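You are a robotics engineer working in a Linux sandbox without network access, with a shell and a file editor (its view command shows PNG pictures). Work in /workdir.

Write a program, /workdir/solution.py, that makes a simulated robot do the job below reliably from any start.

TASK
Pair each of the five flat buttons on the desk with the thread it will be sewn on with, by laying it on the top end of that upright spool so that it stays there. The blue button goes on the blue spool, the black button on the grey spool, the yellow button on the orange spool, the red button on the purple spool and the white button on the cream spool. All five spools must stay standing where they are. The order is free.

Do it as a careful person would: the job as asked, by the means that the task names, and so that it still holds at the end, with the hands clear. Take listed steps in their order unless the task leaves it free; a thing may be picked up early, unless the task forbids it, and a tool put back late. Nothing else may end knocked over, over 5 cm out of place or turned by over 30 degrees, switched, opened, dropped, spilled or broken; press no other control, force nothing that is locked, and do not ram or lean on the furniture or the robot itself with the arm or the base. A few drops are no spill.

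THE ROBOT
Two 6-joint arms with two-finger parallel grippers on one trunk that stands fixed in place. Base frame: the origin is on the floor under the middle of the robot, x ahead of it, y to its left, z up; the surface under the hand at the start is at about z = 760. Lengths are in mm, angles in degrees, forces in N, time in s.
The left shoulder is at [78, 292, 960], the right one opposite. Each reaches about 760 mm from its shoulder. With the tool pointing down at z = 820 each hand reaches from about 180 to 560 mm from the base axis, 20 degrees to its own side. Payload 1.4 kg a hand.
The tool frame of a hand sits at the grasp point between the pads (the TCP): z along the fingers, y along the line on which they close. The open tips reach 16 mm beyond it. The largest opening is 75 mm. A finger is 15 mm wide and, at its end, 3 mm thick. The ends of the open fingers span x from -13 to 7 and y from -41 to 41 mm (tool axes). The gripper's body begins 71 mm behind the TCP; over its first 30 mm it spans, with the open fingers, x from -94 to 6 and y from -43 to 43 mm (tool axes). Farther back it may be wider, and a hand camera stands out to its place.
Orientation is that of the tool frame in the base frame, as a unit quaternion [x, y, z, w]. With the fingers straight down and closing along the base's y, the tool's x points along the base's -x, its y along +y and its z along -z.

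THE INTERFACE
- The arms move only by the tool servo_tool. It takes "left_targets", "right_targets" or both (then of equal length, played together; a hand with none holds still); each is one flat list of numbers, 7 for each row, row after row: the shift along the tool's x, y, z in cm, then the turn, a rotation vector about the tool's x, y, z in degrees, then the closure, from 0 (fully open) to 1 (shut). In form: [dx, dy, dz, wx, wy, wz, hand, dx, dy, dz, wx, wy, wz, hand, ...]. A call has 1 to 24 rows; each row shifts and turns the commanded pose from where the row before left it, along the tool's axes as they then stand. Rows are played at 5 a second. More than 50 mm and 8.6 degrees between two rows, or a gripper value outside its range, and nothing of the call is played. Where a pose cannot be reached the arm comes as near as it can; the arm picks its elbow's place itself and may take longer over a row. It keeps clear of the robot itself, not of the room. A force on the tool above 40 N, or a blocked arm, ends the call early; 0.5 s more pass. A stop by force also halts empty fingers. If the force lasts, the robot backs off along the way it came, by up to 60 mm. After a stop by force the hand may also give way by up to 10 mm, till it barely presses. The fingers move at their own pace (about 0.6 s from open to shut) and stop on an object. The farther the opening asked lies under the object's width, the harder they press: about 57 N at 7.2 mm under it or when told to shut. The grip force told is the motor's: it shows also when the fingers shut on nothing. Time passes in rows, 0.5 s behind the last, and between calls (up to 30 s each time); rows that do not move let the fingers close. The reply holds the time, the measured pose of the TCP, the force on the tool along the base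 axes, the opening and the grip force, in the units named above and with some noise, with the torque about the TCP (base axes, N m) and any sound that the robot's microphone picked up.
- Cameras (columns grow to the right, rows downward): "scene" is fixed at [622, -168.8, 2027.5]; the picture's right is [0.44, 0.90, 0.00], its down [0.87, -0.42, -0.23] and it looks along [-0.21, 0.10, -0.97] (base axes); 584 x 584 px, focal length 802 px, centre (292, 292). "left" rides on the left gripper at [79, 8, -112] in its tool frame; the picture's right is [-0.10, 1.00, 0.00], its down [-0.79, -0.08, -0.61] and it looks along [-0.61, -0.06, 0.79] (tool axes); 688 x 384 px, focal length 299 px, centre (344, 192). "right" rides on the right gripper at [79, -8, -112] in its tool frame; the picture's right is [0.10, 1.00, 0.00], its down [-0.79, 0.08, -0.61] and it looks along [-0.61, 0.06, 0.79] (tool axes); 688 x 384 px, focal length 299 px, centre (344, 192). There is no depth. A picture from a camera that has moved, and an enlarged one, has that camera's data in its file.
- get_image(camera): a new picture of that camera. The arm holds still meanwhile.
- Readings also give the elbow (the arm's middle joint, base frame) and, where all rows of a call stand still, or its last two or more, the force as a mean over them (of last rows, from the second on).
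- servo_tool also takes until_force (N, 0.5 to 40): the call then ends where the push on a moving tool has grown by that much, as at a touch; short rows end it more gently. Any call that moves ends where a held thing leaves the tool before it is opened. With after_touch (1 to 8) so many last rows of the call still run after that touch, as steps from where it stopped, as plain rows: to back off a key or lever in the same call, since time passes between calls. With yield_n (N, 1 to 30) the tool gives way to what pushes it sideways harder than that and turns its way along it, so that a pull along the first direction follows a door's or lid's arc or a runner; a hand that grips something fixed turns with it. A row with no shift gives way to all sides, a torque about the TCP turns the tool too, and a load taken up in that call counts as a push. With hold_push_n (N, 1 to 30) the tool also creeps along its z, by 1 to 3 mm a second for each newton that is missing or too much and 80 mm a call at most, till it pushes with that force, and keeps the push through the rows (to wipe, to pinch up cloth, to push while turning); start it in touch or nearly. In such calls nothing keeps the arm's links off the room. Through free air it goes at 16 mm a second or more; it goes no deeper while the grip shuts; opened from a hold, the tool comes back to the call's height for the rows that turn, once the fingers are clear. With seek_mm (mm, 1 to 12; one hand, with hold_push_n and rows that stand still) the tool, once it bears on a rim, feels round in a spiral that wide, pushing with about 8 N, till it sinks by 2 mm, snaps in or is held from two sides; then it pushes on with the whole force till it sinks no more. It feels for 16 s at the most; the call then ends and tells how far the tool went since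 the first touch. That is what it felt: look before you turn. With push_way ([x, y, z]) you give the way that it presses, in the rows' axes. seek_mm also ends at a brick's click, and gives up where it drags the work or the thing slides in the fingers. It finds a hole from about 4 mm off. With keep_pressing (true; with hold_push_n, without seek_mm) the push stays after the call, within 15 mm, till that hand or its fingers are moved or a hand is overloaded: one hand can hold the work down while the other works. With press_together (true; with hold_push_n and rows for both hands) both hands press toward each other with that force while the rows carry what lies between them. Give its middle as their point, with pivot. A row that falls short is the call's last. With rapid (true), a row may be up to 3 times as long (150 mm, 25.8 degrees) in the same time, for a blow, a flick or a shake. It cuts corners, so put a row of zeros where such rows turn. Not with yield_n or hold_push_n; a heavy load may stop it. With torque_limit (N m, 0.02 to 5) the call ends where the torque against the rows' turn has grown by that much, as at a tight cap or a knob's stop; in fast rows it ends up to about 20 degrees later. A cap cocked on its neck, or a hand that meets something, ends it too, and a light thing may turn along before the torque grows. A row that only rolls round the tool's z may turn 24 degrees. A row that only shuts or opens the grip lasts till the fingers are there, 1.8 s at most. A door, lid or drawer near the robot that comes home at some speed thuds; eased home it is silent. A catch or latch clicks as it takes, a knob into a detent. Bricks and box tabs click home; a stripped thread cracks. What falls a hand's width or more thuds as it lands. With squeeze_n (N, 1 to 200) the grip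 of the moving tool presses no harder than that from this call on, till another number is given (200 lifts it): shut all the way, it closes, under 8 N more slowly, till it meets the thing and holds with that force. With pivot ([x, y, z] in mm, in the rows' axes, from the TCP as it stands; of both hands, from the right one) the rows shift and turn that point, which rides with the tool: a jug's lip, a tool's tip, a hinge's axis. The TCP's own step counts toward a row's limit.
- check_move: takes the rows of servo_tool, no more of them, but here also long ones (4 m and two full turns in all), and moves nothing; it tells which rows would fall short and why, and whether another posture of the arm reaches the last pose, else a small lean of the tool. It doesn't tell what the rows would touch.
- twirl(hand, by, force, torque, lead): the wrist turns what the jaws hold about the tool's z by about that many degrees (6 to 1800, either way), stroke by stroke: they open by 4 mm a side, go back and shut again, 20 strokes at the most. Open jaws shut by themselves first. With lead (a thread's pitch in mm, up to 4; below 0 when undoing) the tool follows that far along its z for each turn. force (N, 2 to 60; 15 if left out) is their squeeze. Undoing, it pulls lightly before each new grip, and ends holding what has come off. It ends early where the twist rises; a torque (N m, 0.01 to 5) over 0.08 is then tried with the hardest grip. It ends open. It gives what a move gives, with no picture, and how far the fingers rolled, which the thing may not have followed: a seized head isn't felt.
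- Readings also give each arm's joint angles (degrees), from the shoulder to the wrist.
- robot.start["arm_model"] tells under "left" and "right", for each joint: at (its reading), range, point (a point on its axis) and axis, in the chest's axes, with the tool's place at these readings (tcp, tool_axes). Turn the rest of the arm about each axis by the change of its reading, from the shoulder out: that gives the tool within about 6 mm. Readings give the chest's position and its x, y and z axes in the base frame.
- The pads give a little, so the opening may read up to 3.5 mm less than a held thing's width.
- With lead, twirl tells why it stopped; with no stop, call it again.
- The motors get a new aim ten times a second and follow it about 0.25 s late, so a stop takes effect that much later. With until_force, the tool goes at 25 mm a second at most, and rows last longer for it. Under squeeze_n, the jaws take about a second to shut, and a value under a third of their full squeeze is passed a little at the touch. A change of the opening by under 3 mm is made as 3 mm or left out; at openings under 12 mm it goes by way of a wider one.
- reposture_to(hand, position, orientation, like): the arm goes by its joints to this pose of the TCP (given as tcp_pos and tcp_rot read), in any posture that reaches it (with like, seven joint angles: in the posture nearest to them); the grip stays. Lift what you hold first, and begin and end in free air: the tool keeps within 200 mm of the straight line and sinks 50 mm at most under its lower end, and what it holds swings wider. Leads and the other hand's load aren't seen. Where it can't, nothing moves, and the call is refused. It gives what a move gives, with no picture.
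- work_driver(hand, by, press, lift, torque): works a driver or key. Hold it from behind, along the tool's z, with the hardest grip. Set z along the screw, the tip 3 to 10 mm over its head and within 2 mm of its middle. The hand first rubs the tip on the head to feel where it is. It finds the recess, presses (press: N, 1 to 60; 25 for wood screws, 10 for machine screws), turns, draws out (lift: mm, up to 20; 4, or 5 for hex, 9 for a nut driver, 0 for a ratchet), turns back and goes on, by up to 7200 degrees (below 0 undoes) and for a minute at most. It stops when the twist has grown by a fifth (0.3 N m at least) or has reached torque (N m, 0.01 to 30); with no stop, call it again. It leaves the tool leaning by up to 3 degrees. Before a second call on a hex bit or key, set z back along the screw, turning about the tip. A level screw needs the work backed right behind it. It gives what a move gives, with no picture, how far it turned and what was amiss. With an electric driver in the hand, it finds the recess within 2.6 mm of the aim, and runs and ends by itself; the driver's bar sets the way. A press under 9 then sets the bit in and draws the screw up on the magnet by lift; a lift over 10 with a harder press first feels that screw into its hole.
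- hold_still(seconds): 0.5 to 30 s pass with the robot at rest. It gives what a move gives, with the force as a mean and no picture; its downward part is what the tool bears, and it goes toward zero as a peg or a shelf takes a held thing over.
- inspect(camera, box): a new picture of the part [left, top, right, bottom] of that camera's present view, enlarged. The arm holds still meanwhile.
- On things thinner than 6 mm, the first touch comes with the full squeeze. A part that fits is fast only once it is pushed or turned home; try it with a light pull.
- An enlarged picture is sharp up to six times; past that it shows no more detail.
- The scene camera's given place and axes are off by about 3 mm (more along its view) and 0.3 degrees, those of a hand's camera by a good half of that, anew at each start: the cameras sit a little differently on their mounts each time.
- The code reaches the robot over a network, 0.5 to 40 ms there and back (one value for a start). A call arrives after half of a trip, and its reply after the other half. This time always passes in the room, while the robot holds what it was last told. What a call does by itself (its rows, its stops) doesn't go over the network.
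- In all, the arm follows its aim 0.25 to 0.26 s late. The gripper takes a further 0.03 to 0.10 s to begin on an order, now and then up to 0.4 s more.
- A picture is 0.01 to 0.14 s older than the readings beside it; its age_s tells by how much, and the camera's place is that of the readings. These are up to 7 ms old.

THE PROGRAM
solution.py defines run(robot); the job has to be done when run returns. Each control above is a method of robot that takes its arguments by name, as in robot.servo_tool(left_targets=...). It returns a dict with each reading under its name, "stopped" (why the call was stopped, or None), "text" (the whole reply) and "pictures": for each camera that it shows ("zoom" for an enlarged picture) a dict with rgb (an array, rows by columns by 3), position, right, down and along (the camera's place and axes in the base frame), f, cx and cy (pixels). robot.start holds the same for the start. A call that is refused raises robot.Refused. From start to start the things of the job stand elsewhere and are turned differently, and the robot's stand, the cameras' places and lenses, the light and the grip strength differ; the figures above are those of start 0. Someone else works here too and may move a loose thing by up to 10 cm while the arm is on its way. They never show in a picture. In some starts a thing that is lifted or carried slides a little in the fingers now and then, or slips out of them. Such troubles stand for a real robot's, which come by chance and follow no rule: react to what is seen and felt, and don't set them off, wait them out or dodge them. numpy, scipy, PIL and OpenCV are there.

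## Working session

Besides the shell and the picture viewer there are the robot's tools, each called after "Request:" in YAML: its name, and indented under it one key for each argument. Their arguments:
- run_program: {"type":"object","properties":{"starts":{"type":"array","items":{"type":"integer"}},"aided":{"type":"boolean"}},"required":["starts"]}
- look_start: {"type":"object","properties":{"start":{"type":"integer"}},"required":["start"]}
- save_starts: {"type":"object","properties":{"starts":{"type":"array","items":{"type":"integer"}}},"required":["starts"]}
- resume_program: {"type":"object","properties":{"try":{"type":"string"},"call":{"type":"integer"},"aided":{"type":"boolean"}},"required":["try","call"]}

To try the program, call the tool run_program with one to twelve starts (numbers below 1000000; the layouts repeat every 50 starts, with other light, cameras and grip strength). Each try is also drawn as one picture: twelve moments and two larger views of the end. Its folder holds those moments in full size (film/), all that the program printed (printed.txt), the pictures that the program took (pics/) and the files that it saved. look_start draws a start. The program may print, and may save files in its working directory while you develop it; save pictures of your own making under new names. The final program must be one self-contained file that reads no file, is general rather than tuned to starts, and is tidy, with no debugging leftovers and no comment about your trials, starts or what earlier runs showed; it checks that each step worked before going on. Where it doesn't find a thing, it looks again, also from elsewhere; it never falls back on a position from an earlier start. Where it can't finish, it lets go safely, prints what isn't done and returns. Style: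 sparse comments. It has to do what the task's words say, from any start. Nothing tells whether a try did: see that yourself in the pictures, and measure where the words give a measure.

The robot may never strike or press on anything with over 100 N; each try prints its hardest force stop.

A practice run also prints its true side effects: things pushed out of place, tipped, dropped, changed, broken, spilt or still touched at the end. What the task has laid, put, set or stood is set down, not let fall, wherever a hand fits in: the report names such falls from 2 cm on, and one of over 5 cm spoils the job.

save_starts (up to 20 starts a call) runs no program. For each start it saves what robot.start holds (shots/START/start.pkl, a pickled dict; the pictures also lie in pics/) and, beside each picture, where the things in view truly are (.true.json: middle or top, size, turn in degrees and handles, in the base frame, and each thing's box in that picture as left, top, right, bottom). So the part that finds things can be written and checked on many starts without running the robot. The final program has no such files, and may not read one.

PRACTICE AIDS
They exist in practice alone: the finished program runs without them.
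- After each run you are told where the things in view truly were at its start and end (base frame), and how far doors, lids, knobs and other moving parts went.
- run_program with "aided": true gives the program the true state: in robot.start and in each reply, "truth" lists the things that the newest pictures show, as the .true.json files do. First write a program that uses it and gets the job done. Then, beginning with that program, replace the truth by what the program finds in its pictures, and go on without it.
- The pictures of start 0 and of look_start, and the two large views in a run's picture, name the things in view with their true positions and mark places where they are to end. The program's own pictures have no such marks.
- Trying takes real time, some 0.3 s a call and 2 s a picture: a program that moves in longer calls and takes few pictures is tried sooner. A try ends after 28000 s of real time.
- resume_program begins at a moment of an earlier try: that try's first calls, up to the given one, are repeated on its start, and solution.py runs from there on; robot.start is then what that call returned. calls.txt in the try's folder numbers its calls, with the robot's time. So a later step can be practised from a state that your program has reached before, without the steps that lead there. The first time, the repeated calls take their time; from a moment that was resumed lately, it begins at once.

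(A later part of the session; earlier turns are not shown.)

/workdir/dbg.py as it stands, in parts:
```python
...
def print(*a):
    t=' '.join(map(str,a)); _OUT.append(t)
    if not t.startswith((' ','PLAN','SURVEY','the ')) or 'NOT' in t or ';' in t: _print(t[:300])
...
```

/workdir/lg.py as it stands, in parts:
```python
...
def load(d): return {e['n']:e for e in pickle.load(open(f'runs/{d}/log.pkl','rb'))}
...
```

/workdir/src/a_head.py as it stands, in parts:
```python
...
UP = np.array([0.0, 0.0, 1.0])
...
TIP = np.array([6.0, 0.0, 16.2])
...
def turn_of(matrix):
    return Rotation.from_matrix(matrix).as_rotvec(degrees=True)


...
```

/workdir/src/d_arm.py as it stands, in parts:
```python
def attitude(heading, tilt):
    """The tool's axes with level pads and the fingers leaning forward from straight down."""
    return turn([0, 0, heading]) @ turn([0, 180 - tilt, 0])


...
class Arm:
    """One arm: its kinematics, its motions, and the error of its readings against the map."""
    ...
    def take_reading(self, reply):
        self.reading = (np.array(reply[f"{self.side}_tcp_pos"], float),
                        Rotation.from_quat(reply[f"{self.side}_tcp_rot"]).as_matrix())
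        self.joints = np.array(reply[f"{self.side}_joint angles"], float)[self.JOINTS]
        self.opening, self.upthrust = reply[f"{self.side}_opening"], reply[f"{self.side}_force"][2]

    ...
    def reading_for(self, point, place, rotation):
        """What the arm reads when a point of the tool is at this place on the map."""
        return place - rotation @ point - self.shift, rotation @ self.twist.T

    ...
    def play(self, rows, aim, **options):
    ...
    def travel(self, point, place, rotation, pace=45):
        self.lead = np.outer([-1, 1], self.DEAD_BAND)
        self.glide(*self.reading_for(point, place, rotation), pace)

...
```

```bash
cd /workdir && cat src/b_vision.py src/c_find.py
```

```text
class View:
    """A picture, its camera's pose, and a mask of what stands in front of the desk's things."""

    def __init__(self, picture):
        self.rgb = np.asarray(picture["rgb"], np.float32)
        self.eye = np.array(picture["position"], float)
        u, _, vt = np.linalg.svd(np.array([picture[k] for k in ("right", "down", "along")], float))
        self.axes = u @ vt
        self.f = picture["f"]
        self.centre = np.array([picture["cx"], picture["cy"]]) - 0.5
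        self.size = np.array(self.rgb.shape[1::-1])
        self.hidden = np.zeros(self.rgb.shape[:2], np.uint8)
        self.blurred = {0: self.rgb}

    def displace(self, rotation, about, shift):
        self.eye = about + rotation @ (self.eye - about) + shift
        self.axes = self.axes @ rotation.T

    def project(self, points):
        d = (points - self.eye) @ self.axes.T
        return self.centre + self.f * d[..., :2] / np.maximum(d[..., 2:], 1.0)

    def scale(self, point):
        return self.f / max((point - self.eye) @ self.axes[2], 1.0)

    def on_level(self, point, z):
        return self.eye + (point - self.eye) * (z - self.eye[2]) / (point[2] - self.eye[2])

    def footprint(self, z, area):
        """The part of an area at height z that the picture shows, or None."""
        x, y = (np.arange(area[0][i], area[1][i] + 8, 8) for i in (0, 1))
        grid = np.stack(np.broadcast_arrays(x[None, :], y[:, None], z), axis=-1)
        shown = grid[self.shows(self.project(grid))][:, :2]
        return np.array([shown.min(axis=0) - 8, shown.max(axis=0) + 8]) if len(shown) else None

    def sample(self, pixels, blur=0):
        if blur not in self.blurred:
            self.blurred[blur] = cv2.GaussianBlur(self.rgb, (0, 0), blur)
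        pixels = pixels.astype(np.float32)
        return cv2.remap(self.blurred[blur], pixels[..., 0], pixels[..., 1], cv2.INTER_LINEAR,
                         borderMode=cv2.BORDER_REPLICATE)

    def hide(self, points, margin):
        hull = cv2.convexHull(np.int32(np.clip(self.project(points), -2e4, 2e4)))
        cv2.fillConvexPoly(self.hidden, hull, 1)
        width = 2 * margin * self.scale(points[0])
        cv2.polylines(self.hidden, [hull], True, 1, int(np.clip(width, 1, 100)))

    def shows(self, pixels, border=3):
        inside = np.all((pixels > border) & (pixels < self.size - 1 - border), axis=-1)
        at = np.clip(pixels, 0, self.size - 1).round().astype(int)
        return inside & (self.hidden[at[..., 1], at[..., 0]] == 0)


@dataclass
class Sighting:
    kind: str
    place: np.ndarray
    axis: np.ndarray
    spread: np.ndarray  # covariance of the place and of the axis' two tilts
    support: np.ndarray  # for each outline, the share of its visible part that lies on an edge
    visible: np.ndarray
    merit: float
    scale: float
    colour: np.ndarray = None
    level: float = None  # the height at which it must be

    @property
    def sound(self):
        if self.kind == "button":
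            return self.visible[0] > 0.5 and self.support[0] > 0.65 and self.merit > 0.33 * self.visible[0]
        return self.visible[2] > 0.3 and self.support[2] > 0.55 and (self.support[0] > 0.5 or self.visible[0] < 0.5)


def along_path(view, corners, count, closed=True):
    """Points spread evenly over a path in the picture, and the path's normals there."""
    if closed:
        corners = np.vstack([corners, corners[:1]])
    pixels = view.project(corners)
    steps = np.diff(pixels, axis=0)
    length = np.r_[0, np.cumsum(np.linalg.norm(steps, axis=1))]
    at = (np.arange(count) + 0.5) * length[-1] / count
    points = np.stack([np.interp(at, length, corners[:, i]) for i in range(3)], axis=1)
    tangent = unit(steps[np.searchsorted(length, at) - 1])
    return points, tangent[:, ::-1] * [1, -1]


def silhouettes(view, shape, place, axis):
    for circles, sign, count in shape:
        points = turned_points(circles, place, axis)
        pixels = view.project(points)
        hull = cv2.convexHull(np.float32(pixels - pixels.mean(axis=0)), returnPoints=False)[:, 0]
        yield *along_path(view, points[hull], count), sign


def find_edges(view, pixels, normals, reach, sign):
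    """Offset and strength of the likeliest edge along each normal."""
    blur = float(np.clip(round(reach / 2) / 2, 0.5, 4))
    offsets = np.linspace(-reach, reach, 33)
    step = offsets[1] - offsets[0]
    half = max(step, 0.6)
    out, side = normals[:, None], normals[:, None, ::-1] * [1, -1]
    line = pixels[:, None] + offsets[:, None] * out
    rise = sum(view.sample(line + s * side - half * out, blur) - view.sample(line + s * side + half * out, blur)
               for s in (-1.2 * blur, 0, 1.2 * blur))
    rise *= 0.42 * np.hypot(blur, 0.6 * half) / half
    # Shadows change the brightness alone, so a change of hue counts for more.
    strength = np.sqrt(rise.mean(axis=2) ** 2 + 4 * rise.var(axis=2))
    if sign:
        strength *= sign * rise[..., 1:].sum(axis=2) > 0
    mid = strength[:, 1:-1]
    merit = (mid >= strength[:, :-2]) * (mid > strength[:, 2:]) * mid / (mid + 12)
    merit *= np.exp(-2 * (offsets[1:-1] / reach) ** 2)
    rows, best = np.arange(len(pixels)), merit.argmax(axis=1) + 1
    a, b, c = (strength[rows, best + i] for i in (-1, 0, 1))
    fine = np.clip((a - c) / (2 * np.minimum(a - 2 * b + c, -1e-6)), -0.5, 0.5)
    return offsets[best] + step * fine, b * (merit.max(axis=1) > 0)


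def fit_outlines(view, kind, outlines, place, axis, tilt_doubt, search):
    """Shifts and tilts a model until its outlines lie on the picture's edges."""
    first_place, first_axis = place, axis
    prior = np.diag([30.0 ** -2] * 3 + [tilt_doubt ** -2] * 2)
    for round_, width in enumerate(np.maximum(search * np.array([1, 1, 0.7, 0.5, 0.3, 0, 0]), 0.7)):
        scale = view.scale(place)
        reach = max(width * scale, 2.0)
        a, b = across(axis)
        slopes, misses, strengths, seen = [], [], [], []
        for points, normals, sign in outlines(place, axis):
            pixels = view.project(points)
            miss, strength = find_edges(view, pixels, normals, reach, sign)
            motions = [*np.eye(3), *(np.cross(np.radians(w), points - place) for w in (a, b))]
            slopes.append(np.stack([((view.project(points + 0.1 * m) - pixels) * normals).sum(axis=1) * 10
                                    for m in motions], axis=1))
            seen.append(view.shows(pixels))
            misses.append(miss)
            strengths.append(seen[-1] * strength)
        slope, miss, strength = map(np.concatenate, (slopes, misses, strengths))
        weight = strength ** 2 / (strength ** 2 + 36)
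        noise = max(reach / 5, 0.4)
        back = turn_between(axis, first_axis)
        pull = prior @ np.r_[first_place - place, back @ a, back @ b]
        step = np.zeros(5)
        for _ in range(5):
            w = weight / (1 + ((miss - slope @ step) / noise) ** 2) ** (1 if round_ < 3 else 2) / (2 * noise) ** 2
            information = slope.T @ (slope * w[:, None]) + prior
            step = np.linalg.solve(information, slope.T @ (w * miss) + pull)
        place, axis = place + step[:3], turn(step[3] * a + step[4] * b) @ axis
    close = max(0.2 * scale, 0.85)
    support = [np.sum((np.abs(m - s @ step) < close) & (e > 3)) / max(v.sum(), 1)
               for s, m, e, v in zip(slopes, misses, strengths, seen)]
    merit = np.mean(strength / (strength + 15) / (1 + ((miss - slope @ step) / close) ** 2))
    return Sighting(kind, place, axis, np.linalg.inv(information), np.array(support),
                    np.array([v.mean() for v in seen]), merit, scale)


def best_overlay(view, kind, place, axis, reach, depth):
    """Tries the outline at each shift within reach and each range within a share; returns the best place."""
    scale, centre = view.scale(place), view.project(place)
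    pitch = max((0.3 if kind == "button" else 0.45) * scale, 0.7)
    samples = [((pixel - centre) / pitch, round(np.arctan2(normal[1], normal[0]) * 12 / np.pi), sign)
               for points, normals, sign in silhouettes(view, SHAPE[kind], place, axis)
               for pixel, normal in zip(view.project(points), normals)]
    offsets = np.array([sample[0] for sample in samples])
    n, extent = int(reach * scale / pitch) + 1, np.abs(offsets).max()
    border = int(extent * (1 + depth)) + 2
    cells = np.arange(-n - border, n + border + 1) * pitch
    pixels = centre + np.stack(np.meshgrid(cells, cells), axis=-1)
    patch, shown = view.sample(pixels, float(np.clip(round(1.2 * pitch) / 2, 0.5, 4))), view.shows(pixels)
    gx, gy = (cv2.Sobel(patch, -1, *d) / 4 for d in ((1, 0), (0, 1)))
    mix = np.float32(4 / 3 * np.eye(3) - 1 / 3)  # the same weighting of hue as in find_edges
    xx, yy, xy = (((a @ mix) * b).sum(axis=2) for a, b in ((gx, gx), (gy, gy), (gx, gy)))
    edge = np.sqrt(xx + yy)
    edge = edge / (edge + 12) / (xx + yy + 1e-3) ** 2
    responses = {}
    for way, sign in {sample[1:] for sample in samples}:
        c, s = np.float32([np.cos(way * np.pi / 12), np.sin(way * np.pi / 12)])
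        response = edge * (c * c * xx + 2 * c * s * xy + s * s * yy) ** 2
        if sign:
            response *= sign * (c * gx[..., 1:] + s * gy[..., 1:]).sum(axis=2) < 0
        responses[way, sign] = np.where(shown, response, 0.15)
    best = -1, place
    for size in np.linspace(1 - depth, 1 + depth, 2 * int(depth * extent / 1.5) + 3):
        corners = np.round(offsets * size).astype(int) + border
        score = sum(responses[sample[1:]][y:y + 2 * n + 1, x:x + 2 * n + 1] for (x, y), sample in zip(corners, samples))
        if score.max() > best[0]:
            row, column = np.unravel_index(score.argmax(), score.shape)
            moved = place + np.array([column - n, row - n]) @ view.axes[:2] * pitch / scale
            best = score.max(), view.eye + (moved - view.eye) / size
    return best[1]


def measure(view, kind, place, axis=UP, reach=3.0, depth=0.08, tilt_doubt=4.0):
    """The best fit of a button or spool near a given place."""
    def outlines(p, a):
        return silhouettes(view, SHAPE[kind], p, a)

    place = best_overlay(view, kind, place, axis, reach, depth)
    return fit_outlines(view, kind, outlines, place, axis, tilt_doubt, 1.0 if kind == "button" else 2.0)


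def circle_kernel(radius, pitch, width):
    n = int((radius + 3 * width) / pitch)
    y, x = np.mgrid[-n:n + 1, -n:n + 1].astype(np.float32) * pitch
    kernel = np.exp(-0.5 * ((np.hypot(x, y) - radius) / width) ** 2)
    return kernel / kernel.sum(), np.arctan2(y, x)


def candidates(view, kind, z, area, most):
    """Places at height z that look round like a button, or like a spool's pale core."""
    def correlate(image, kernel):
        return cv2.filter2D(image, -1, kernel, borderType=cv2.BORDER_CONSTANT)

    area = view.footprint(z, area)
    if area is None:
        return []
    pitch = 0.5 if kind == "spool" else 0.8
    x, y = (np.arange(area[0][i], area[1][i], pitch) for i in (0, 1))
    grid = np.stack(np.broadcast_arrays(x[None, :], y[:, None], z), axis=-1)
    pixels = view.project(grid)
    shown = view.shows(pixels)
    blur = min(round(view.scale(grid.mean(axis=(0, 1))) * pitch) / 2, 3)
    plan = cv2.GaussianBlur(view.sample(pixels, blur), (0, 0), 0.8)
    gx, gy = (cv2.Sobel(plan, -1, *d) * shown[..., None] / (8 * pitch) for d in ((1, 0), (0, 1)))
    sizes, scores = (0.9, 1.0, 1.12), []
    if kind == "spool":
        gx, gy = gx[..., 1:].mean(axis=2), gy[..., 1:].mean(axis=2)
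        norm = 2 * (np.hypot(gx, gy) + 2)
        for size in sizes:
            rings = [(sign, *circle_kernel(r * size, pitch, 0.45)) for r, sign in ((5.0, 1), (7.2, -1))]
            scores.append(sum(sign * (correlate(gx / norm, k * np.cos(t)) + correlate(gy / norm, k * np.sin(t)))
                              for sign, k, t in rings))
    else:
        xx, yy, xy = ((a * b).mean(axis=2) for a, b in ((gx, gx), (gy, gy), (gx, gy)))
        norm = xx + yy + 3
        for size in sizes:
            k, t = circle_kernel(11 * size, pitch, 0.6)
            scores.append(correlate((xx - yy) / norm, k * np.cos(2 * t)) + correlate(2 * xy / norm, k * np.sin(2 * t)))
    score = np.max(scores, axis=0)
    found = []
    while len(found) < most and score.max() > (0.27 if kind == "spool" else 0.4):
        row, column = np.unravel_index(score.argmax(), score.shape)
        found.append(grid[row, column])
        cv2.circle(score, (int(column), int(row)), int(10 / pitch), 0, -1)
    return found


def colours_at(view, sighting, circles):
    pixels = view.project(turned_points(circles, sighting.place, sighting.axis))
    return view.sample(pixels[None])[0][view.shows(pixels)] + 4


def colour_of(view, sighting):
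    """Brightness, redness and yellowness of a thing against the grey desk around it, or None if it is hidden."""
    def middling(colours, key, low, high):
        order = np.argsort(key)
        return colours[order[int(low * len(order)):int(high * len(order)) + 1]].mean(axis=0)

    if sighting.kind == "button":
        own = colours_at(view, sighting, [(r, 1.3) for r in (6, 7, 8, 8.7, 9.4)])
        around = colours_at(view, sighting, [(r, -BUTTON_HALF) for r in (17, 22, 28)])
        share = (0.1, 0.45)  # glare only ever makes a button paler
    else:
        own = colours_at(view, sighting, [(r, -3.1) for r in (8.5, 9.3, 10)])
        around = colours_at(view, sighting, [(r, -SPOOL_HEIGHT) for r in (22, 30, 40)])
        share = (0.15, 0.55)
    if min(len(own), len(around)) < 20:
        return None
    grey = around[np.ptp(np.log(around), axis=1) < 0.4]
    grey = middling(grey, grey.sum(axis=1), 0.4, 0.8) if len(grey) > 30 else np.median(around.max(axis=1))
    r, g, b = np.log(middling(own, own.min(axis=1), *share) / grey)
    return np.array([max(r, g, b), r - g, g - b])


def colour_cost(colour, key):
    usual = np.array(COLOURS[key])
    return np.sum(((colour - usual) / np.r_[0.3, 0.07 + 0.33 * np.abs(usual[1:])]) ** 2)


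def has_colour(sighting, key):
    least = min(colour_cost(sighting.colour, other) for other in COLOURS if other[0] == key[0])
    return colour_cost(sighting.colour, key) < min(least + 3, 18)


def is_bare(view, spool):
    """A bare top shows the core as a white ring, paler than the thread round it and the bore in it."""
    ring, thread, bore = (colours_at(view, spool, c) for c in ([(6.1, 0)], [(9.3, -3.2)], [(2, 0), (3.5, 0)]))
    if min(len(ring), len(thread), len(bore)) < 10:
        return False
    pale = np.median(ring.min(axis=1))
    return (pale > 1.4 * np.percentile(thread.min(axis=1), 40) and pale > 1.28 * np.percentile(bore.min(axis=1), 30)
            and np.ptp(np.log(np.median(ring, axis=0))) < 0.35)


def stands_on_spool(view, button):
    before = view.hidden.copy()
    view.hide(turned_points(RIM[0], button.place, button.axis), 0.8)
    spool = measure(view, "spool", button.place - BUTTON_HALF * UP, reach=5, depth=0.04)
    view.hidden = before
    return spool.sound


def sightings(view, area, raised):
    """Bare spools, buttons on spools (if raised) and buttons on the desk; a spool masks what lies behind it."""
    found = []
    for kind, z in [("spool", LEVEL["spool"])] + raised * [("button", LAID)] + [("button", LEVEL["button"])]:
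        for guess in candidates(view, kind, z, area, 8):
            s = measure(view, kind, guess, depth=0.1)
            if not s.sound or s.visible[0] < 0.5 or s.scale < 0.75:
                continue
            if kind == "spool" and not (s.merit > 0.35 * s.visible.mean() and is_bare(view, s)):
                continue
            if raised and (abs(s.place[2] - z) > 25 or z == LAID and not stands_on_spool(view, s)):
                continue
            s.colour, s.level = colour_of(view, s), z
            if s.colour is not None:
                found.append(s)
                if z > LEVEL["button"]:
                    view.hide(turned_points(THREAD[0] + RIM[0] * (z == LAID), s.place, s.axis), 0.5)
    return found
```

```bash
cd /workdir && cat src/e_map.py; ls runs | tail -15; ls runs/015_start22; head -50 runs/015_start22/calls.txt; cat ed.py mk.sh t18.py t19.py
```

```text
class Desk:
    """The map: where each button and spool was last seen, under its kind and colour."""

    def __init__(self, robot):
        self.robot = robot
        self.places = {}
        self.lost = set(COLOURS)

    def paired(self, name):
        button, spool = self.places.get(("button", name)), self.places.get(("spool", PAIRS[name]))
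        return button is not None and spool is not None and button[2] == LAID and apart(button, spool) < 10

    def scene_views(self):
        """Enlarged, overlapping pictures of the work area."""
        whole = View(self.robot.start["pictures"]["scene"])
        x, y = (np.arange(WORK_AREA[0, i], WORK_AREA[1, i], 20) for i in (0, 1))
        grid = np.array([[a, b, DESK + 30] for a in x for b in y])
        pixels = whole.project(grid)
        pixels = pixels[whole.shows(pixels)]
        half, margin = whole.size[0] / 4.8, 45 * whole.scale(grid.mean(axis=0))
        low = np.maximum(pixels.min(axis=0) - margin, 0) + half
        high = np.minimum(pixels.max(axis=0) + margin, whole.size) - half
        count = np.ceil(np.maximum(high - low, 0) / (2 * half - 2 * margin)).astype(int) + 1
        for u in np.linspace(low[0], high[0], count[0]):
            for v in np.linspace(low[1], high[1], count[1]):
                if (np.abs(pixels - [u, v]).max(axis=1) < half - margin).any():
                    box = [float(value) for value in (u - half, v - half, u + half, v + half)]
                    yield View(self.robot.inspect(camera="scene", box=box)["pictures"]["zoom"])

    def identify(self, seen, doubt):
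        """Names sightings by their colour and by where things were last seen."""
        keys = list(COLOURS)
        cost = np.full((len(seen), len(keys) + len(seen)), 1e3)
        for row, s in zip(cost, seen):
            row[len(keys):] = 16 + 20 * s.merit
            for column, key in enumerate(keys):
                if key[0] == s.kind:
                    distance = apart(s.place, self.places[key]) if key in self.places else np.inf
                    row[column] = colour_cost(s.colour, key) + min((distance / doubt) ** 2, 10)
        return {keys[column]: seen[row] for row, column in zip(*linear_sum_assignment(cost)) if column < len(keys)}

    def survey(self):
        """Maps the desk anew with the scene camera."""
        seen = []
        for view in self.scene_views():
            for s in sightings(view, WORK_AREA, raised=False):
                top = view.on_level(s.place, LAID)
                if s.kind == "button" and any(self.paired(name) and apart(top, self.places["button", name]) < 9
                                              for name in PAIRS):
                    s.level = LAID
                s.place = np.r_[view.on_level(s.place, s.level)[:2], s.level]
                seen.append(s)
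        seen.sort(key=lambda s: (s.kind == "button", -s.merit))
        seen = [s for i, s in enumerate(seen) if all(apart(s.place, other.place) > 15 for other in seen[:i])]
        named, self.lost = self.identify(seen, 6), set(COLOURS)
        for name, thread in PAIRS.items():
            button, spool = ("button", name), ("spool", thread)
            still_laid = self.paired(name) and button in named and named[button].level == LAID
            if spool in named and not (still_laid and apart(named[spool].place, self.places[spool]) > 15):
                self.note(spool, named[spool].place)
            if button in named and self.paired(name) == (named[button].level == LAID):
                self.note(button, named[button].place)

    def note(self, key, place):
        """Enters a place. A bare spool bears no button; a raised button has its spool under it."""
        name = next(name for name in PAIRS if key in (("button", name), ("spool", PAIRS[name])))
        button, spool = ("button", name), ("spool", PAIRS[name])
        if key == spool and self.paired(name):
            self.places[button] = np.r_[self.places[button][:2], LEVEL["button"]]
            self.lost.add(button)
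        self.places[key] = place
        self.lost.discard(key)
        if place[2] == LAID and spool in self.lost:
            self.lost.discard(spool)
            if not self.paired(name):
                self.places[spool] = np.r_[place[:2], LEVEL["spool"]]

    def register(self, arm, seen, sure):
        """Corrects the hand's pose and the map from named sightings, and returns those that fit.

        Only a sure sighting may put a thing in a new place or at a new height.
        """
        anywhere = 300.0
        slack = {key: 1.0 if key in self.places else anywhere for key, s in seen.items()
                 if sure or key in self.places and self.places[key][2] == s.level}
        while slack:
            terms = {}
            for key in slack:
                s = seen[key]
                slope = np.eye(5, 6)
                slope[:3, 3:] = np.cross(np.eye(3), np.radians(s.place - arm.to_map(np.zeros(3)))).T
                mapped = np.r_[self.places.get(key, s.place)[:2], s.level]
                miss = np.r_[mapped - s.place, turn_between(s.axis, UP)[:2]]
                tilt = 0.2 if s.kind == "spool" else 0.8
                noise = 6 * s.spread + np.diag([slack[key], slack[key], 0.3, tilt, tilt]) ** 2
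                terms[key] = slope, miss, noise, mapped
            doubt = np.linalg.inv(np.linalg.inv(arm.doubt)
                                  + sum(h.T @ np.linalg.solve(n, h) for h, _, n, _ in terms.values()))
            error = doubt @ sum(h.T @ np.linalg.solve(n, m) for h, m, n, _ in terms.values())
            surprise = {key: (m - h @ error) @ np.linalg.solve(n - h @ doubt @ h.T, m - h @ error)
                        for key, (h, m, n, _) in terms.items()}
            worst = max(surprise, key=surprise.get)
            if surprise[worst] < 25:
                arm.correct(error, doubt)
                for key, (h, m, n, mapped) in terms.items():
                    self.note(key, mapped - np.r_[slack[key] ** 2 * np.linalg.solve(n, m - h @ error)[:2], 0])
                break
            if sure and slack[worst] < anywhere:
                slack[worst] = anywhere
            else:
                del slack[worst]
        return set(slack)

    def clearance(self, points, but):
        """The least distance from points to the things on the desk."""
        least = np.inf
        for key, place in self.places.items():
            if key != but:
                radius = SPOOL_RADIUS if key[0] == "spool" else BUTTON_RADIUS
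                top = place[2] + (BUTTON_HALF if key[0] == "button" else 0)
                aside, above = apart(points, place) - radius, points[:, 2] - top
                gaps = np.where(above > 0, np.hypot(np.maximum(aside, 0), above), np.maximum(aside, above))
                # To brush a button on the desk does no harm; to brush a spool topples it.
                least = min(least, gaps.min() + (8 if place[2] == LEVEL["button"] else 0))
        return least


013_start7
013_start8
013_start9
015_start18
015_start21
015_start22
015_start24
015_start25
015_start26
015_start28
015_start54
015_start56
015_start66
015_start77
015_start79
calls.txt
film
film.png
fits0.jpg
fits1.jpg
fits2.jpg
fits3.jpg
fits4.jpg
fits5.jpg
fits6.jpg
fits7.jpg
log.pkl
log.txt
pics
printed.txt
solution.py
steps.pkl
1 4.0 s servo_tool
2 7.9 s servo_tool
3 7.9 s inspect
4 8.9 s inspect
5 10.2 s inspect
6 11.0 s inspect
7 12.2 s inspect
8 12.8 s inspect
9 17.4 s servo_tool
10 17.4 s inspect
11 17.7 s get_image
12 20.8 s servo_tool
13 22.4 s servo_tool
14 22.4 s get_image
15 25.1 s servo_tool
16 25.1 s inspect
17 27.2 s servo_tool
18 27.2 s inspect
19 29.0 s servo_tool
20 29.0 s inspect
21 30.2 s servo_tool
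22 31.4 s servo_tool
23 32.5 s servo_tool
24 33.7 s servo_tool
25 34.8 s servo_tool
26 35.9 s servo_tool
27 36.0 s inspect
28 37.6 s servo_tool
29 38.7 s servo_tool
30 38.8 s inspect
31 40.0 s servo_tool
32 40.0 s inspect
33 41.4 s servo_tool
34 42.6 s servo_tool
35 43.7 s servo_tool
36 44.8 s servo_tool
37 46.0 s servo_tool
38 47.1 s servo_tool
39 47.1 s inspect
40 48.8 s servo_tool
41 50.1 s servo_tool
42 50.1 s inspect
43 51.3 s servo_tool
44 51.4 s inspect
45 52.8 s servo_tool
46 53.9 s servo_tool
47 55.0 s servo_tool
48 56.2 s servo_tool
49 57.3 s servo_tool
50 58.5 s servo_tool
def sub(f,a,b,n=1):
    f={'h':'src/a_head.py','v':'src/b_vision.py','c':'src/c_find.py','a':'src/d_arm.py','m':'src/e_map.py','j':'src/f_job.py'}.get(f,f)
    s=open(f).read(); assert s.count(a)>=1,(f,a)
    if n==1: assert s.count(a)==1,(f,a,s.count(a))
    open(f,'w').write(s.replace(a,b))
cd /workdir; cat src/*.py "$@" > solution.py; python -c "import solution"
exec(open('lg.py').read().split("if __name__")[0])
import re
rows=[]
def nums(s): return np.array(re.findall(r'-?\d+\.?\d*',s),float)
for d in sorted(glob.glob('runs/01[1-9]_start*')+glob.glob('runs/02*_start*')):
    d=d[5:]
    try: L=load(d)
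    except Exception: continue
    lines=open(f'runs/{d}/log.txt').read().split('\n')
    fits=[];last=None
    for l in lines:
        if l.startswith('PLAN'): _,name,side,tilt,head=l.split()[:5]
        m=re.search(r'#(\d+) HELD \[(.*?)\] axis\[(.*?)\] fit\[(.*?)\].*open ([\d.]+) sup([\d.]+) m([\d.]+)',l)
        if 'gap 0' in l: fits=[]; pre=tgt; pre_n=last
        if m: fits.append((int(m[1]),nums(m[2]),nums(m[4]),float(m[5]),float(m[7])))
        m=re.search(r'#(\d+) ok',l)
        if m: last=int(m[1])
        m=re.search(r'target in tool \[(.*?)\]',l)
        if m: tgt=nums(m[1])
        if 'gap 40' in l:
            e=L[last]; R=e['rot']; cam=(e['eye']-e['tcp'])@R
            sp=e['places']['spool',PAIRS[name]]
            T=L[last+1]['truth']; T0=e['truth']
            def off(T):
                S=min((np.array(t['centre']) for t in T if t['name']=='thread spool'),key=lambda c:apart(c,sp))
                B=min((np.array(t['centre']) for t in T if t['name']=='button'),key=lambda c:apart(c,sp))
                return B-S-[0,0,29]
            fw=unit(R[:,2]*[1,1,0]-R[:,0]*[1,1,0]); F=np.array([fw,np.cross(UP,fw),UP])
            true=F@off(T0); land=F@off(T)
            est=F@R@(e['held'][0]-tgt)
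            ray=F@R@unit(e['held'][0]-cam)
            rr=lambda p:np.linalg.norm(p-cam)-np.linalg.norm(TIP-cam)
            rows.append(dict(d=d,name=name,tilt=int(tilt),true=true,land=land,est=est,ray=ray,held=rr(e['held'][0]),pre=rr(pre),fits=[rr(f[2]) for f in fits],ns=[f[0] for f in fits],open=fits[-1][3],last=last,pre_n=pre_n,hw=F@R@(e['held'][0]-TIP)))
pickle.dump(rows,open('rows.pkl','wb'))
np.set_printoptions(precision=1)
for r in sorted(rows,key=lambda r:(r['tilt'],r['name'])):
    if r['tilt']>=int(sys.argv[1]): print(f"{r['d']:12s}{r['name']:7s}{r['tilt']:3d} true{r['true']} land{r['land'][:2]} est{r['est']} rangeerr {(r['true']-r['est'])@r['ray']:5.1f} held{r['held']:5.1f} pre{r['pre']:5.1f} fits{np.array(r['fits'])} hw{r['hw']} op{r['open']}")
for t in (6,12,18,24,30,36,42):
    q=[r for r in rows if r['tilt']==t]
    if q: print(t,len(q),'land mean',np.mean([r['land'][:2] for r in q],0),'sd',np.std([r['land'][:2] for r in q],0),'err',np.mean([r['true']-r['est'] for r in q],0),np.std([r['true']-r['est'] for r in q],0))
for n in PAIRS:
    q=[r for r in rows if r['name']==n]
    print(n,len(q),'land mean',np.mean([r['land'][:2] for r in q],0),'sd',np.std([r['land'][:2] for r in q],0),'err',np.mean([r['true']-r['est'] for r in q],0),np.std([r['true']-r['est'] for r in q],0),'held',np.mean([r['held'] for r in q]).round(1),'pre',np.mean([r['pre'] for r in q]).round(1),'fits',np.mean([np.median(r['fits']) for r in q]).round(1))
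import pickle,glob,numpy as np,cv2
S=[]
for k,f in enumerate(sorted(glob.glob('runs/011_*/steps.pkl'))):
    for side,(st,g,l,e),o,m,t in pickle.load(open(f,'rb')):
        if e is not None and o.get('learn',1): S.append((k*2+(side=='left'),st,g,l,e,m,t))
print(len(S))
M=np.array([s[5] for s in S]); print('rms',np.sqrt((M**2).mean(0)),'p99',np.percentile(np.abs(M),99,axis=0))
im=np.full((900,1500,3),255,np.uint8)
col=[(255,0,0),(0,160,0),(0,0,255),(200,0,200),(0,170,200),(160,160,0),(0,0,0),(120,120,120)]
for j in range(6):
    ox,oy=250+500*(j%3),225+450*(j//3)
    cv2.line(im,(ox-240,oy),(ox+240,oy),(180,)*3);cv2.line(im,(ox,oy-210),(ox,oy+210),(180,)*3)
    for v in(-1,-.5,.5,1): cv2.line(im,(ox-240,int(oy-v*140)),(ox+240,int(oy-v*140)),(230,)*3)
    for k,st,g,l,e,m,t in S:
        x=g[j]+l[j]-st[j]; y=g[j]+l[j]-e[j]
        cv2.circle(im,(int(ox+np.clip(x,-4,4)*58),int(oy-np.clip(y,-1.5,1.5)*140)),2,col[k],-1)
cv2.imwrite('v/a.png',im)
```

```bash
cd /workdir && cat > t20.py <<'E'
import pickle,glob,sys,numpy as np
np.set_printoptions(suppress=True,precision=2,linewidth=200)
for f in sorted(glob.glob('runs/01[35]_*/steps.pkl')):
    S=pickle.load(open(f,'rb'))
    out=f[5:-10]
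    for side in('left','right'):
        T=np.array([(g+l-e) for s,(st,g,l,e),o,m,t in S if s==side and e is not None and o.get('learn',1)])
        if len(T)>10:
            n=len(T)//4
            out+=f'\n  {side:5s} n{len(T):3d} first {T[:n].mean(0)} last {T[-n:].mean(0)}'
    print(out)
E
python t20.py; grep -v "^   \|seen" runs/015_start22/log.txt | head -90
```

```text
013_start10
  left  n 29 first [-0.15  0.31  0.35 -0.15  0.03 -0.14] last [-0.01  0.86 -0.55  0.33 -0.05  0.11]
  right n 40 first [-0.21  0.41  0.23 -0.33  0.03 -0.15] last [ 0.19  0.4   0.32 -0.04  0.01  0.27]
013_start11
  left  n 19 first [ 0.02  0.57  0.18 -0.19  0.07 -0.01] last [ 0.04  0.54  0.56 -0.94  0.13  0.08]
  right n 25 first [-0.06  0.35  0.46 -0.37 -0.15 -0.23] last [-0.14  0.3   0.35 -0.36 -0.15 -0.16]
013_start12
  left  n 34 first [-0.06  0.52 -0.17 -0.08  0.02 -0.04] last [ 0.06  0.65  0.14 -0.3   0.09 -0.09]
  right n 22 first [-0.03  0.66  0.04 -0.17  0.36  0.02] last [-0.21  0.34 -0.23  0.08  0.14 -0.2 ]
013_start14
  left  n 19 first [-0.02  0.67  0.2  -0.27 -0.08  0.15] last [ 0.13  0.59  0.35 -0.33  0.23  0.18]
  right n 28 first [ 0.24  0.49  0.44 -0.31  0.16  0.29] last [ 0.14  0.18  0.42 -0.21 -0.07  0.04]
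013_start15
  left  n 22 first [ 0.05  0.64 -0.18  0.04  0.12 -0.04] last [ 0.05  0.8   0.08 -0.28  0.14  0.06]
  right n 34 first [-0.01  0.47  0.29 -0.32  0.1  -0.14] last [-0.04  0.34  0.54 -0.32 -0.01 -0.03]
013_start17
  left  n 19 first [-0.24  0.29  0.07 -0.43 -0.07 -0.39] last [ 0.02  0.51  0.26 -0.42 -0.12  0.  ]
  right n 30 first [-0.03  0.58  0.14 -0.15  0.23  0.05] last [-0.03  0.33  0.55 -0.56 -0.14 -0.21]
013_start2
  left  n 27 first [-0.08  0.59  0.43 -0.37 -0.11 -0.05] last [ 0.13  0.5   0.38 -0.51 -0.15  0.18]
  right n 21 first [-0.02  0.59  0.23 -0.09  0.34 -0.01] last [-0.22  0.31  0.53 -0.4   0.01 -0.12]
013_start27
  left  n 37 first [-0.06 -0.39  0.4  -0.44 -0.06 -0.12] last [ 0.07  0.43  0.48 -0.35 -0.07 -0.1 ]
  right n 17 first [ 0.33  0.35  0.41 -0.42 -0.01  0.28] last [ 0.01  0.78  0.14 -0.29 -0.13 -0.1 ]
013_start5
  left  n 23 first [-0.1   0.77 -0.28 -0.08 -0.1  -0.01] last [ 0.04  0.76  0.34 -0.45 -0.24 -0.  ]
  right n 30 first [ 0.17  0.55  0.38 -0.27  0.23  0.2 ] last [ 0.32  0.72  0.03 -0.24  0.32  0.34]
013_start7
  left  n 30 first [-0.07  0.6  -0.13 -0.06 -0.    0.16] last [-0.07  0.4   0.45 -0.29 -0.07 -0.  ]
  right n 27 first [-0.21  0.63  0.19 -0.13  0.02 -0.12] last [-0.01  0.59 -0.13  0.16 -0.01 -0.15]
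013_start8
  left  n 20 first [ 0.13  0.77 -0.16  0.05  0.16  0.04] last [ 0.2   0.74 -0.21 -0.1   0.19 -0.04]
  right n 33 first [ 0.09  0.64  0.21 -0.28 -0.21 -0.07] last [-0.    0.61  0.06 -0.07  0.08 -0.1 ]
013_start9
  left  n 25 first [-0.22  0.2  -0.   -0.27 -0.1  -0.17] last [-0.04  0.17  0.52 -0.5   0.18 -0.12]
  right n 30 first [-0.12  0.46  0.38 -0.52  0.18 -0.12] last [-0.17  0.47  0.08 -0.23  0.01 -0.23]
015_start18
  left  n 20 first [-0.08  0.57  0.17 -0.41 -0.04 -0.25] last [-0.04  0.54  0.41 -0.75  0.21 -0.26]
  right n 34 first [-0.    0.27  0.39 -0.43  0.07 -0.1 ] last [-0.09  0.3   0.97 -0.94 -0.17 -0.06]
015_start21
  left  n 20 first [-0.13  0.61  0.54 -0.52 -0.12 -0.15] last [-0.14  0.57  0.22 -0.19 -0.01  0.01]
  right n 26 first [-0.14  0.67  0.13 -0.37 -0.29 -0.18] last [-0.2   0.59  0.21 -0.33 -0.2  -0.2 ]
015_start22
  left  n 18 first [-0.16  0.56  0.25 -0.25 -0.61 -0.35] last [ 0.05  0.33  0.31 -0.16 -0.08  0.08]
  right n202 first [-0.2   2.58  0.97 -3.42  0.25 -0.28] last [-0.18  2.1   2.41 -4.25  0.25 -0.31]
015_start24
  left  n 23 first [ 0.03  0.77  0.16 -0.14  0.11 -0.07] last [-0.14  0.12  0.03  0.18 -0.03 -0.33]
  right n 29 first [ 0.05  0.6   0.29 -0.24 -0.19  0.14] last [-0.11  0.54  0.26 -0.26 -0.1   0.12]
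015_start25
  left  n 18 first [ 0.03  0.79  0.06 -0.12  0.14  0.1 ] last [ 0.12  0.71 -0.19  0.01  0.02  0.03]
  right n 34 first [ 0.02  0.53  0.51 -0.43  0.25 -0.02] last [ 0.01  0.64  0.07 -0.1   0.12  0.01]
015_start26
  left  n 24 first [-0.01  0.7  -0.1  -0.06 -0.01 -0.23] last [ 0.02  0.54  0.1  -0.27 -0.17 -0.01]
  right n 29 first [ 0.17  0.51  0.19 -0.17  0.26  0.3 ] last [ 0.15  0.13 -0.14 -0.07  0.36 -0.02]
015_start28
  left  n 26 first [-0.11  0.53  0.33 -0.32  0.14 -0.16] last [ 0.11  0.15  0.29 -0.33  0.23 -0.03]
  right n 32 first [ 0.1   0.57  0.19 -0.32  0.08  0.05] last [-0.03  0.61 -0.32  0.03 -0.04  0.03]
015_start54
  left  n 19 first [-0.1   0.65  0.29 -0.37 -0.39  0.11] last [ 0.02  0.52  0.53 -0.5  -0.06  0.05]
  right n 30 first [-0.07  0.66  0.33 -0.39 -0.07  0.23] last [-0.13  0.78  0.04 -0.07 -0.12  0.04]
015_start56
  left  n 26 first [ 0.07  0.55  0.16 -0.2   0.04 -0.09] last [ 0.04  0.69 -0.36  0.04 -0.   -0.13]
  right n 32 first [ 0.02  0.31  0.23 -0.13 -0.02  0.02] last [ 0.08  0.5   0.22 -0.1  -0.09  0.13]
015_start66
  left  n 31 first [ 0.02  0.64 -0.31  0.05  0.13  0.04] last [-0.08  0.54  0.02 -0.36 -0.04 -0.02]
  right n 25 first [-0.11  0.37  0.37 -0.38  0.08  0.01] last [ 0.03  0.81  0.08 -0.36  0.15  0.11]
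015_start77
  left  n 36 first [-0.03  0.22 -0.03 -0.23  0.01  0.01] last [ 0.14  0.48  0.27 -0.34  0.13  0.14]
  right n 18 first [ 0.28  0.55  0.29 -0.3   0.46  0.09] last [ 0.15  0.97 -0.12 -0.07  0.07  0.1 ]
015_start79
  left  n 19 first [-0.11  0.57  0.32 -0.36  0.28  0.03] last [ 0.02  0.38  0.69 -0.97  0.22 -0.12]
  right n 37 first [-0.14  0.55  0.47 -0.5  -0.17 -0.1 ] last [-0.21 -0.59  0.62 -0.38 -0.2  -0.14]
  travel left to [225 500 960] miss[-1.2 -0.6  1.5] t=4.0
  travel right to [ 225 -500  960] miss[-0.6  1.7 -0.3] t=7.9
SURVEY lost set() paired [] real 21
PLAN blue right 12 11 real 21
  travel right to [ 262.6 -232.4  869.9] miss[-2.  -0.1 -0.3] t=17.4
  #1 CALIB right True [1.5 1.6 0.5]
PLAN blue right 12 11 real 30
  travel right to [ 272.6 -230.7  861.9] miss[-0.8  0.6 -0.8] t=20.8
  step to [ 272.6 -230.7  841.9] miss[-0.5  0.3 -0.6] rot[-0.   0.1 -0. ] F[0.1, -0.4, 1.4]
  step to [ 272.6 -231.   829.9] miss[-0.1  0.2 -0.2] rot[-0.1  0.2  0.2] F[-0.7, -0.4, 1.5]
  HOME blue h=68 None miss[-0.4  0.  -0.7]
  step to [ 272.5 -231.1  796.9] miss[-0.6 -0.4  0. ] rot[ 0.   0.2 -0.1] F[-0.3, 0.0, 1.8]
  HOME blue h=35 None miss[-0.7 -0.5 -0.3]
  step to [ 272.4 -231.1  771.9] miss[0.  0.2 0.4] rot[ 0.2  0.  -0.1] F[0.5, 1.2, 2.4]
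  HOME blue h=10 None miss[ 0.  -0.4  0.1]
  step to [ 272.5 -231.1  764.9] miss[-1.5 -0.1 -0.7] rot[-0.1  0.3  0.2] F[0.6, -0.5, 1.1]
  step to [ 272.5 -231.1  761.9] miss[0.5 0.  0.2] rot[ 0.   0.  -0.1] F[0.7, 0.5, 2.6]
  step to [ 272.5 -231.1  759.4] miss[0.2 0.1 1.6] rot[ 0.   0.  -0.1] F[-0.3, -1.4, 3.5]
  step to [ 272.5 -231.1  756.9] miss[0.2 0.1 4.1] rot[ 0.   0.  -0.1] F[-0.5, 0.2, 2.9]
  step to [ 272.5 -231.1  754.4] miss[0.2 0.1 6.6] rot[ 0.   0.  -0.1] F[0.5, -0.2, 3.9]
  step to [ 272.5 -231.1  759.8] miss[-2.4 -0.8  1.5] rot[-0.1  0.5 -0.1] F[1.2, 0.2, -0.9]
  step to [ 270.3 -232.8  770.8] miss[-0.   0.3  5.4] rot[ 0.2  0.3 -0.1] F[-0.2, -0.2, -2.9]
  step to [ 272.3 -231.1  771.9] miss[-1.3 -0.6  4.1] rot[-0.1  0.   0.1] F[-3.6, -1.7, 1.0]
  step to [ 272.3 -231.2  771.9] miss[-0.6  0.3  2.4] rot[ 0.2  0.2 -0.1] F[-1.4, -0.1, 0.1]
  HOME blue h=10 None miss[-1.1  0.4  2.3]
  step to [ 272.5 -231.2  764.9] miss[1.6 0.6 2. ] rot[ 0.  -0.1 -0.1] F[-0.3, 0.3, 1.3]
  step to [ 272.5 -231.2  761.9] miss[2.2 1.7 2.1] rot[ 0.1 -0.4  0. ] F[0.7, -0.8, 1.5]
  step to [ 272.5 -231.2  759.4] miss[2.6 0.9 2.8] rot[ 0.2 -0.4 -0.1] F[-0.3, 0.7, 2.6]
  step to [ 272.5 -231.2  756.9] miss[2.2 1.8 4. ] rot[ 0.2 -0.3  0.2] F[-0.3, -1.0, 5.6]
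  step to [ 272.5 -231.2  754.4] miss[2.2 1.8 6.5] rot[ 0.2 -0.3  0.2] F[0.0, 0.2, 5.0]
  step to [ 272.5 -231.2  759.7] miss[-3.1 -1.   1.8] rot[-0.3  0.9 -0. ] F[1.4, 1.1, -3.2]
  step to [ 269.2 -232.9  771.2] miss[-3.3  0.3  7.4] rot[0.1 0.4 0.1] F[0.5, 0.4, -2.9]
  step to [ 272.3 -231.2  771.9] miss[1.2 1.5 4.3] rot[ 0.2 -0.   0.2] F[-2.7, -0.9, 0.2]
  step to [ 272.4 -231.2  771.9] miss[1.3 0.5 2.7] rot[-0.1 -0.  -0.3] F[-0.9, -0.5, 0.7]
  HOME blue h=10 None miss[1.  0.3 2.6]
  step to [ 272.4 -231.2  764.9] miss[-1.9  0.2  2.4] rot[-0.3  0.5 -0. ] F[0.8, -0.6, 1.5]
  step to [ 272.4 -231.2  761.9] miss[-1.9  0.   2.6] rot[-0.2  0.5 -0.1] F[0.7, -0.2, 1.6]
  step to [ 272.4 -231.2  759.4] miss[-1.7 -0.1  2.4] rot[-0.1  0.6 -0.1] F[-0.1, 0.1, 2.4]
  step to [ 272.4 -231.2  756.9] miss[-1.4 -0.1  4.2] rot[-0.1  0.4 -0.1] F[-0.5, -1.0, 1.9]
  step to [ 272.4 -231.2  754.4] miss[-1.4 -0.1  6.7] rot[-0.1  0.4 -0.1] F[-0.4, 0.2, 2.6]
  step to [ 272.4 -231.2  751.9] miss[-1.5 -0.1  9.1] rot[-0.1  0.4 -0.1] F[0.3, 0.7, 3.0]
  step to [ 272.4 -231.2  759.8] miss[-6.4 -1.3  3.6] rot[-0.4  1.5 -0. ] F[0.9, -1.0, -2.4]
  step to [ 265.9 -233.1  773.3] miss[-5.7 -0.9 12.7] rot[-0.2  1.  -0. ] F[0.3, -1.1, -1.6]
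  step to [ 272.5 -231.1  771.9] miss[-2.6 -0.5  7.9] rot[-0.1  0.6 -0.2] F[-3.2, -0.9, 0.8]
  step to [ 272.4 -231.2  771.9] miss[-2.4  0.4  7.4] rot[-0.1  0.5  0.1] F[1.0, 2.1, 1.6]
  step to [ 272.5 -231.2  771.9] miss[-6.2 -2.1  5.6] rot[-0.3  1.1  0.1] F[1.6, 1.5, -0.3]
  step to [ 272.3 -231.3  771.9] miss[-6.1 -1.6  5.5] rot[-0.3  1.   0.1] F[-0.9, 1.2, 0.5]
  step to [ 272.4 -231.3  771.9] miss[-6.9 -2.7  5.4] rot[-0.5  1.2 -0. ] F[-2.6, 0.4, 0.5]
  step to [ 272.4 -231.3  771.9] miss[-6.9 -2.1  5.2] rot[-0.5  1.1  0.3] F[-2.0, -0.6, 0.4]
  step to [ 272.4 -231.2  771.9] miss[-6.6 -1.8  5.5] rot[-0.1  1.3  0.1] F[-1.7, -1.1, -1.0]
  step to [ 272.4 -231.3  771.9] miss[-7.1 -2.   5. ] rot[-0.2  1.2  0.1] F[1.2, 1.9, -0.1]
blue button: the right hand does not settle over the blue button
  step to [ 261.6 -234.4  861.9] miss[-5.8 -2.  11.2] rot[-0.5  0.6  0.1] F[0.4, -0.8, -1.9]
  travel right to [ 216.6 -249.1  910. ] miss[ 0.1  1.5 12. ] t=75.8
  travel right to [ 225 -500  960] miss[-0.4  3.4 12.8] t=79.5
SURVEY lost set() paired [] real 114
PLAN black right 12 27 real 115
  travel right to [ 280.1 -150.9  869.9] miss[-4.2 -1.6 15.5] t=89.3
PLAN black right 12 27 real 124
  travel right to [ 327.1 -133.7  861.9] miss[-5.1 -0.1 16.4] t=92.9
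  step to [ 327.1 -133.7  841.9] miss[-1.6  1.7 16.8] rot[ 0.1 -0.1 -0.3] F[-0.9, -0.1, 2.3]
  step to [ 326.9 -133.7  829.9] miss[-2.  -1.   6.5] rot[-0.1  0.5  0.1] F[-0.3, 0.0, 1.7]
  HOME black h=68 None miss[-2.  -1.4  6.3]
  step to [ 326.8 -133.8  796.9] miss[-7.8 -2.9  4. ] rot[-0.6  1.1 -0. ] F[-0.4, -0.1, 1.6]
  step to [ 326.8 -133.5  796.9] miss[2.2 1.9 6.9] rot[ 0.2 -0.1  0. ] F[-2.7, -1.8, -0.7]
  step to [ 326.7 -133.5  796.9] miss[-6.2 -3.2  1.8] rot[-0.5  1.2  0.2] F[0.8, 1.0, 0.4]
  step to [ 326.7 -133.5  796.9] miss[-1.8 -1.8  4.3] rot[-0.3  0.6 -0. ] F[-2.0, -0.3, -0.1]
  HOME black h=35 None miss[-2.9 -1.3  4.2]
  step to [ 326.9 -133.6  771.9] miss[-7.3 -3.4  4.2] rot[-0.3  0.9 -0. ] F[-0.3, 1.5, 2.3]
  step to [ 326.8 -133.6  771.9] miss[-4.6 -2.8  4.1] rot[-0.4  0.7  0.2] F[-1.3, -1.3, 0.3]
  step to [ 326.8 -133.6  771.9] miss[-4.5 -2.5  4.2] rot[-0.3  0.7 -0. ] F[-1.8, -2.1, 0.1]
  step to [ 326.8 -133.6  771.9] miss[-1.6 -0.7  5.4] rot[-0.1  0.4  0. ] F[-3.2, -1.7, 0.8]
  step to [ 327.  -133.7  771.9] miss[-3.8 -1.3  4.2] rot[-0.2  0.4  0.1] F[0.7, 1.1, 0.5]
  step to [ 326.8 -133.6  771.9] miss[-3.3 -1.6  4.2] rot[-0.2  0.4  0.1] F[-1.6, -0.2, 0.6]
  step to [ 327.  -133.6  771.9] miss[-3.4 -1.9  4.2] rot[-0.2  0.4  0.1] F[-0.8, -0.2, 0.9]
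  step to [ 327.  -133.6  771.9] miss[-1.7 -1.1  5.2] rot[-0.2  0.3 -0. ] F[-3.1, -2.1, 1.1]
  HOME black h=10 None miss[-2.  -1.5  5. ]
  step to [ 326.9 -133.6  764.9] miss[-4.3 -1.9  4.6] rot[-0.2  0.5  0.1] F[-1.1, -1.3, 1.5]
  step to [ 326.9 -133.6  761.9] miss[-3.3 -2.7  5.3] rot[-0.3  0.6 -0.2] F[-3.0, -1.2, 1.4]
  step to [ 326.9 -133.6  759.4] miss[-4.4 -1.9  5. ] rot[-0.6  0.6  0. ] F[-1.2, -0.7, 1.8]
  step to [ 326.9 -133.6  756.9] miss[-2.7 -3.1  6.1] rot[-0.4  0.4 -0.2] F[-0.4, 1.3, 2.1]
  step to [ 326.9 -133.6  754.4] miss[-3.7 -1.8  7.9] rot[-0.4  0.6  0.1] F[-0.1, -0.4, 4.5]
  step to [ 326.9 -133.6  761.1] miss[-2.9 -3.3  2. ] rot[-0.6  0.6 -0.1] F[-2.0, -0.7, -0.2]
  step to [ 323.7 -137.5  773. ] miss[-3.7 -3.2 12.3] rot[-0.4  0.4 -0.1] F[2.6, 2.5, -0.9]
  step to [ 327.  -133.6  771.9] miss[-5.  -1.1  4.5] rot[-0.5  0.8  0.1] F[-2.5, -1.6, 0.8]
  step to [ 326.9 -133.5  771.9] miss[-2.9 -2.   4.4] rot[-0.2  0.7 -0. ] F[-0.8, -0.4, 1.7]
  step to [ 326.8 -133.7  771.9] miss[-3.7 -3.2  3.5] rot[-0.6  0.6 -0.1] F[0.4, 1.4, 0.8]
  step to [ 327.  -133.7  771.9] miss[-4.3 -2.1  3.9] rot[-0.5  0.5  0.1] F[-1.4, -2.0, 0.1]
  step to [ 326.9 -133.7  771.9] miss[-3.5 -2.9  4. ] rot[-0.2  0.8 -0.1] F[-3.1, -1.3, 0.5]
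  step to [ 327.  -133.7  771.9] miss[-2.9 -1.9  3.7] rot[-0.3  0.5  0.2] F[-1.5, -0.8, -0.1]
```

```bash
cd /workdir && cat > x1.py <<'E'


np.set_printoptions(suppress=True,precision=2,linewidth=200)
class Spy:
    def __init__(s,r): s.r=r
    def __getattr__(s,n):
        f=getattr(s.r,n)
        if n in('start','Refused'): return f
        def g(*a,**k):
            x=f(*a,**k); OUT.append(n+' '+x['text']); return x
        return g
OUT=[]
def run(robot):
    robot=Spy(robot)
    arm=Arm(robot,'right')
    def rep(tag):
        s=f"{tag:14s} read-aim {arm.reading[0]-arm.aim[0]} rot {turn_of(arm.reading[1]@arm.aim[1].T)} Fz {arm.upthrust} z {arm.reading[0][2]}"
        OUT.append('>>>> '+s); print(s)
    R=attitude(11,12); P=np.array([250,-300,760.])
    arm.gap=34
    arm.travel(TIP,P+100*UP,R); rep('above')
    def go(z,rest=2,pace=12):
        p,r=arm.reading_for(TIP,P+z*UP,R)
        p0,r0=arm.aim; n=int(np.ceil(np.linalg.norm(p-p0)/pace))+0
        n=max(n,1)
        arm.play([[*r0.T@(p-p0)/10/n,0,0,0]]*n+[[0]*6]*rest,(p,r)); rep(f'z{z} r{rest}')
    for rest in (2,0):
        go(30); go(10,rest)
        for z in (0,-4,-8,-12,-16,-20): go(z,rest)
        go(10,rest); go(30); go(60); go(30)
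        p,r=arm.aim
        x=robot.reposture_to(hand='right',position=[float(v) for v in p+[0,0,30]],orientation=[float(v) for v in Rotation.from_matrix(r).as_quat()])
        arm.take_reading(x); arm.aim=p+[0,0,30],r; rep('reposture')
        go(30); go(60)
    x=robot.check_move(right_targets=[0,0,1,0,0,0,0.5]); print(x['text'][:400])
    open('log.txt','w').write('\n'.join(OUT))
E
sh mk.sh x1.py; python - <<'E'
import json
print(open('/workdir/runs/015_start22/printed.txt').read()[:1500])
E
```

```text
blue button: the right hand does not settle over the blue button
black button: the right hand does not settle over the black button
yellow button: the right hand does not settle over the yellow button
blue button: the right hand does not settle over the blue button
black button: the right hand does not settle over the black button
yellow button: the right hand does not settle over the yellow button
blue button: the right hand does not settle over the blue button
black button: the right hand does not settle over the black button
yellow button: the right hand does not settle over the yellow button
blue button: the right hand does not settle over the blue button
black button: the right hand does not settle over the black button
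yellow button: the right hand does not settle over the yellow button
blue button: the right hand does not settle over the blue button
black button: the right hand does not settle over the black button
yellow button: the right hand does not settle over the yellow button
the blue button is NOT on the blue spool
the black button is NOT on the grey spool
the yellow button is NOT on the orange spool
end real 1023 t 797.6
```

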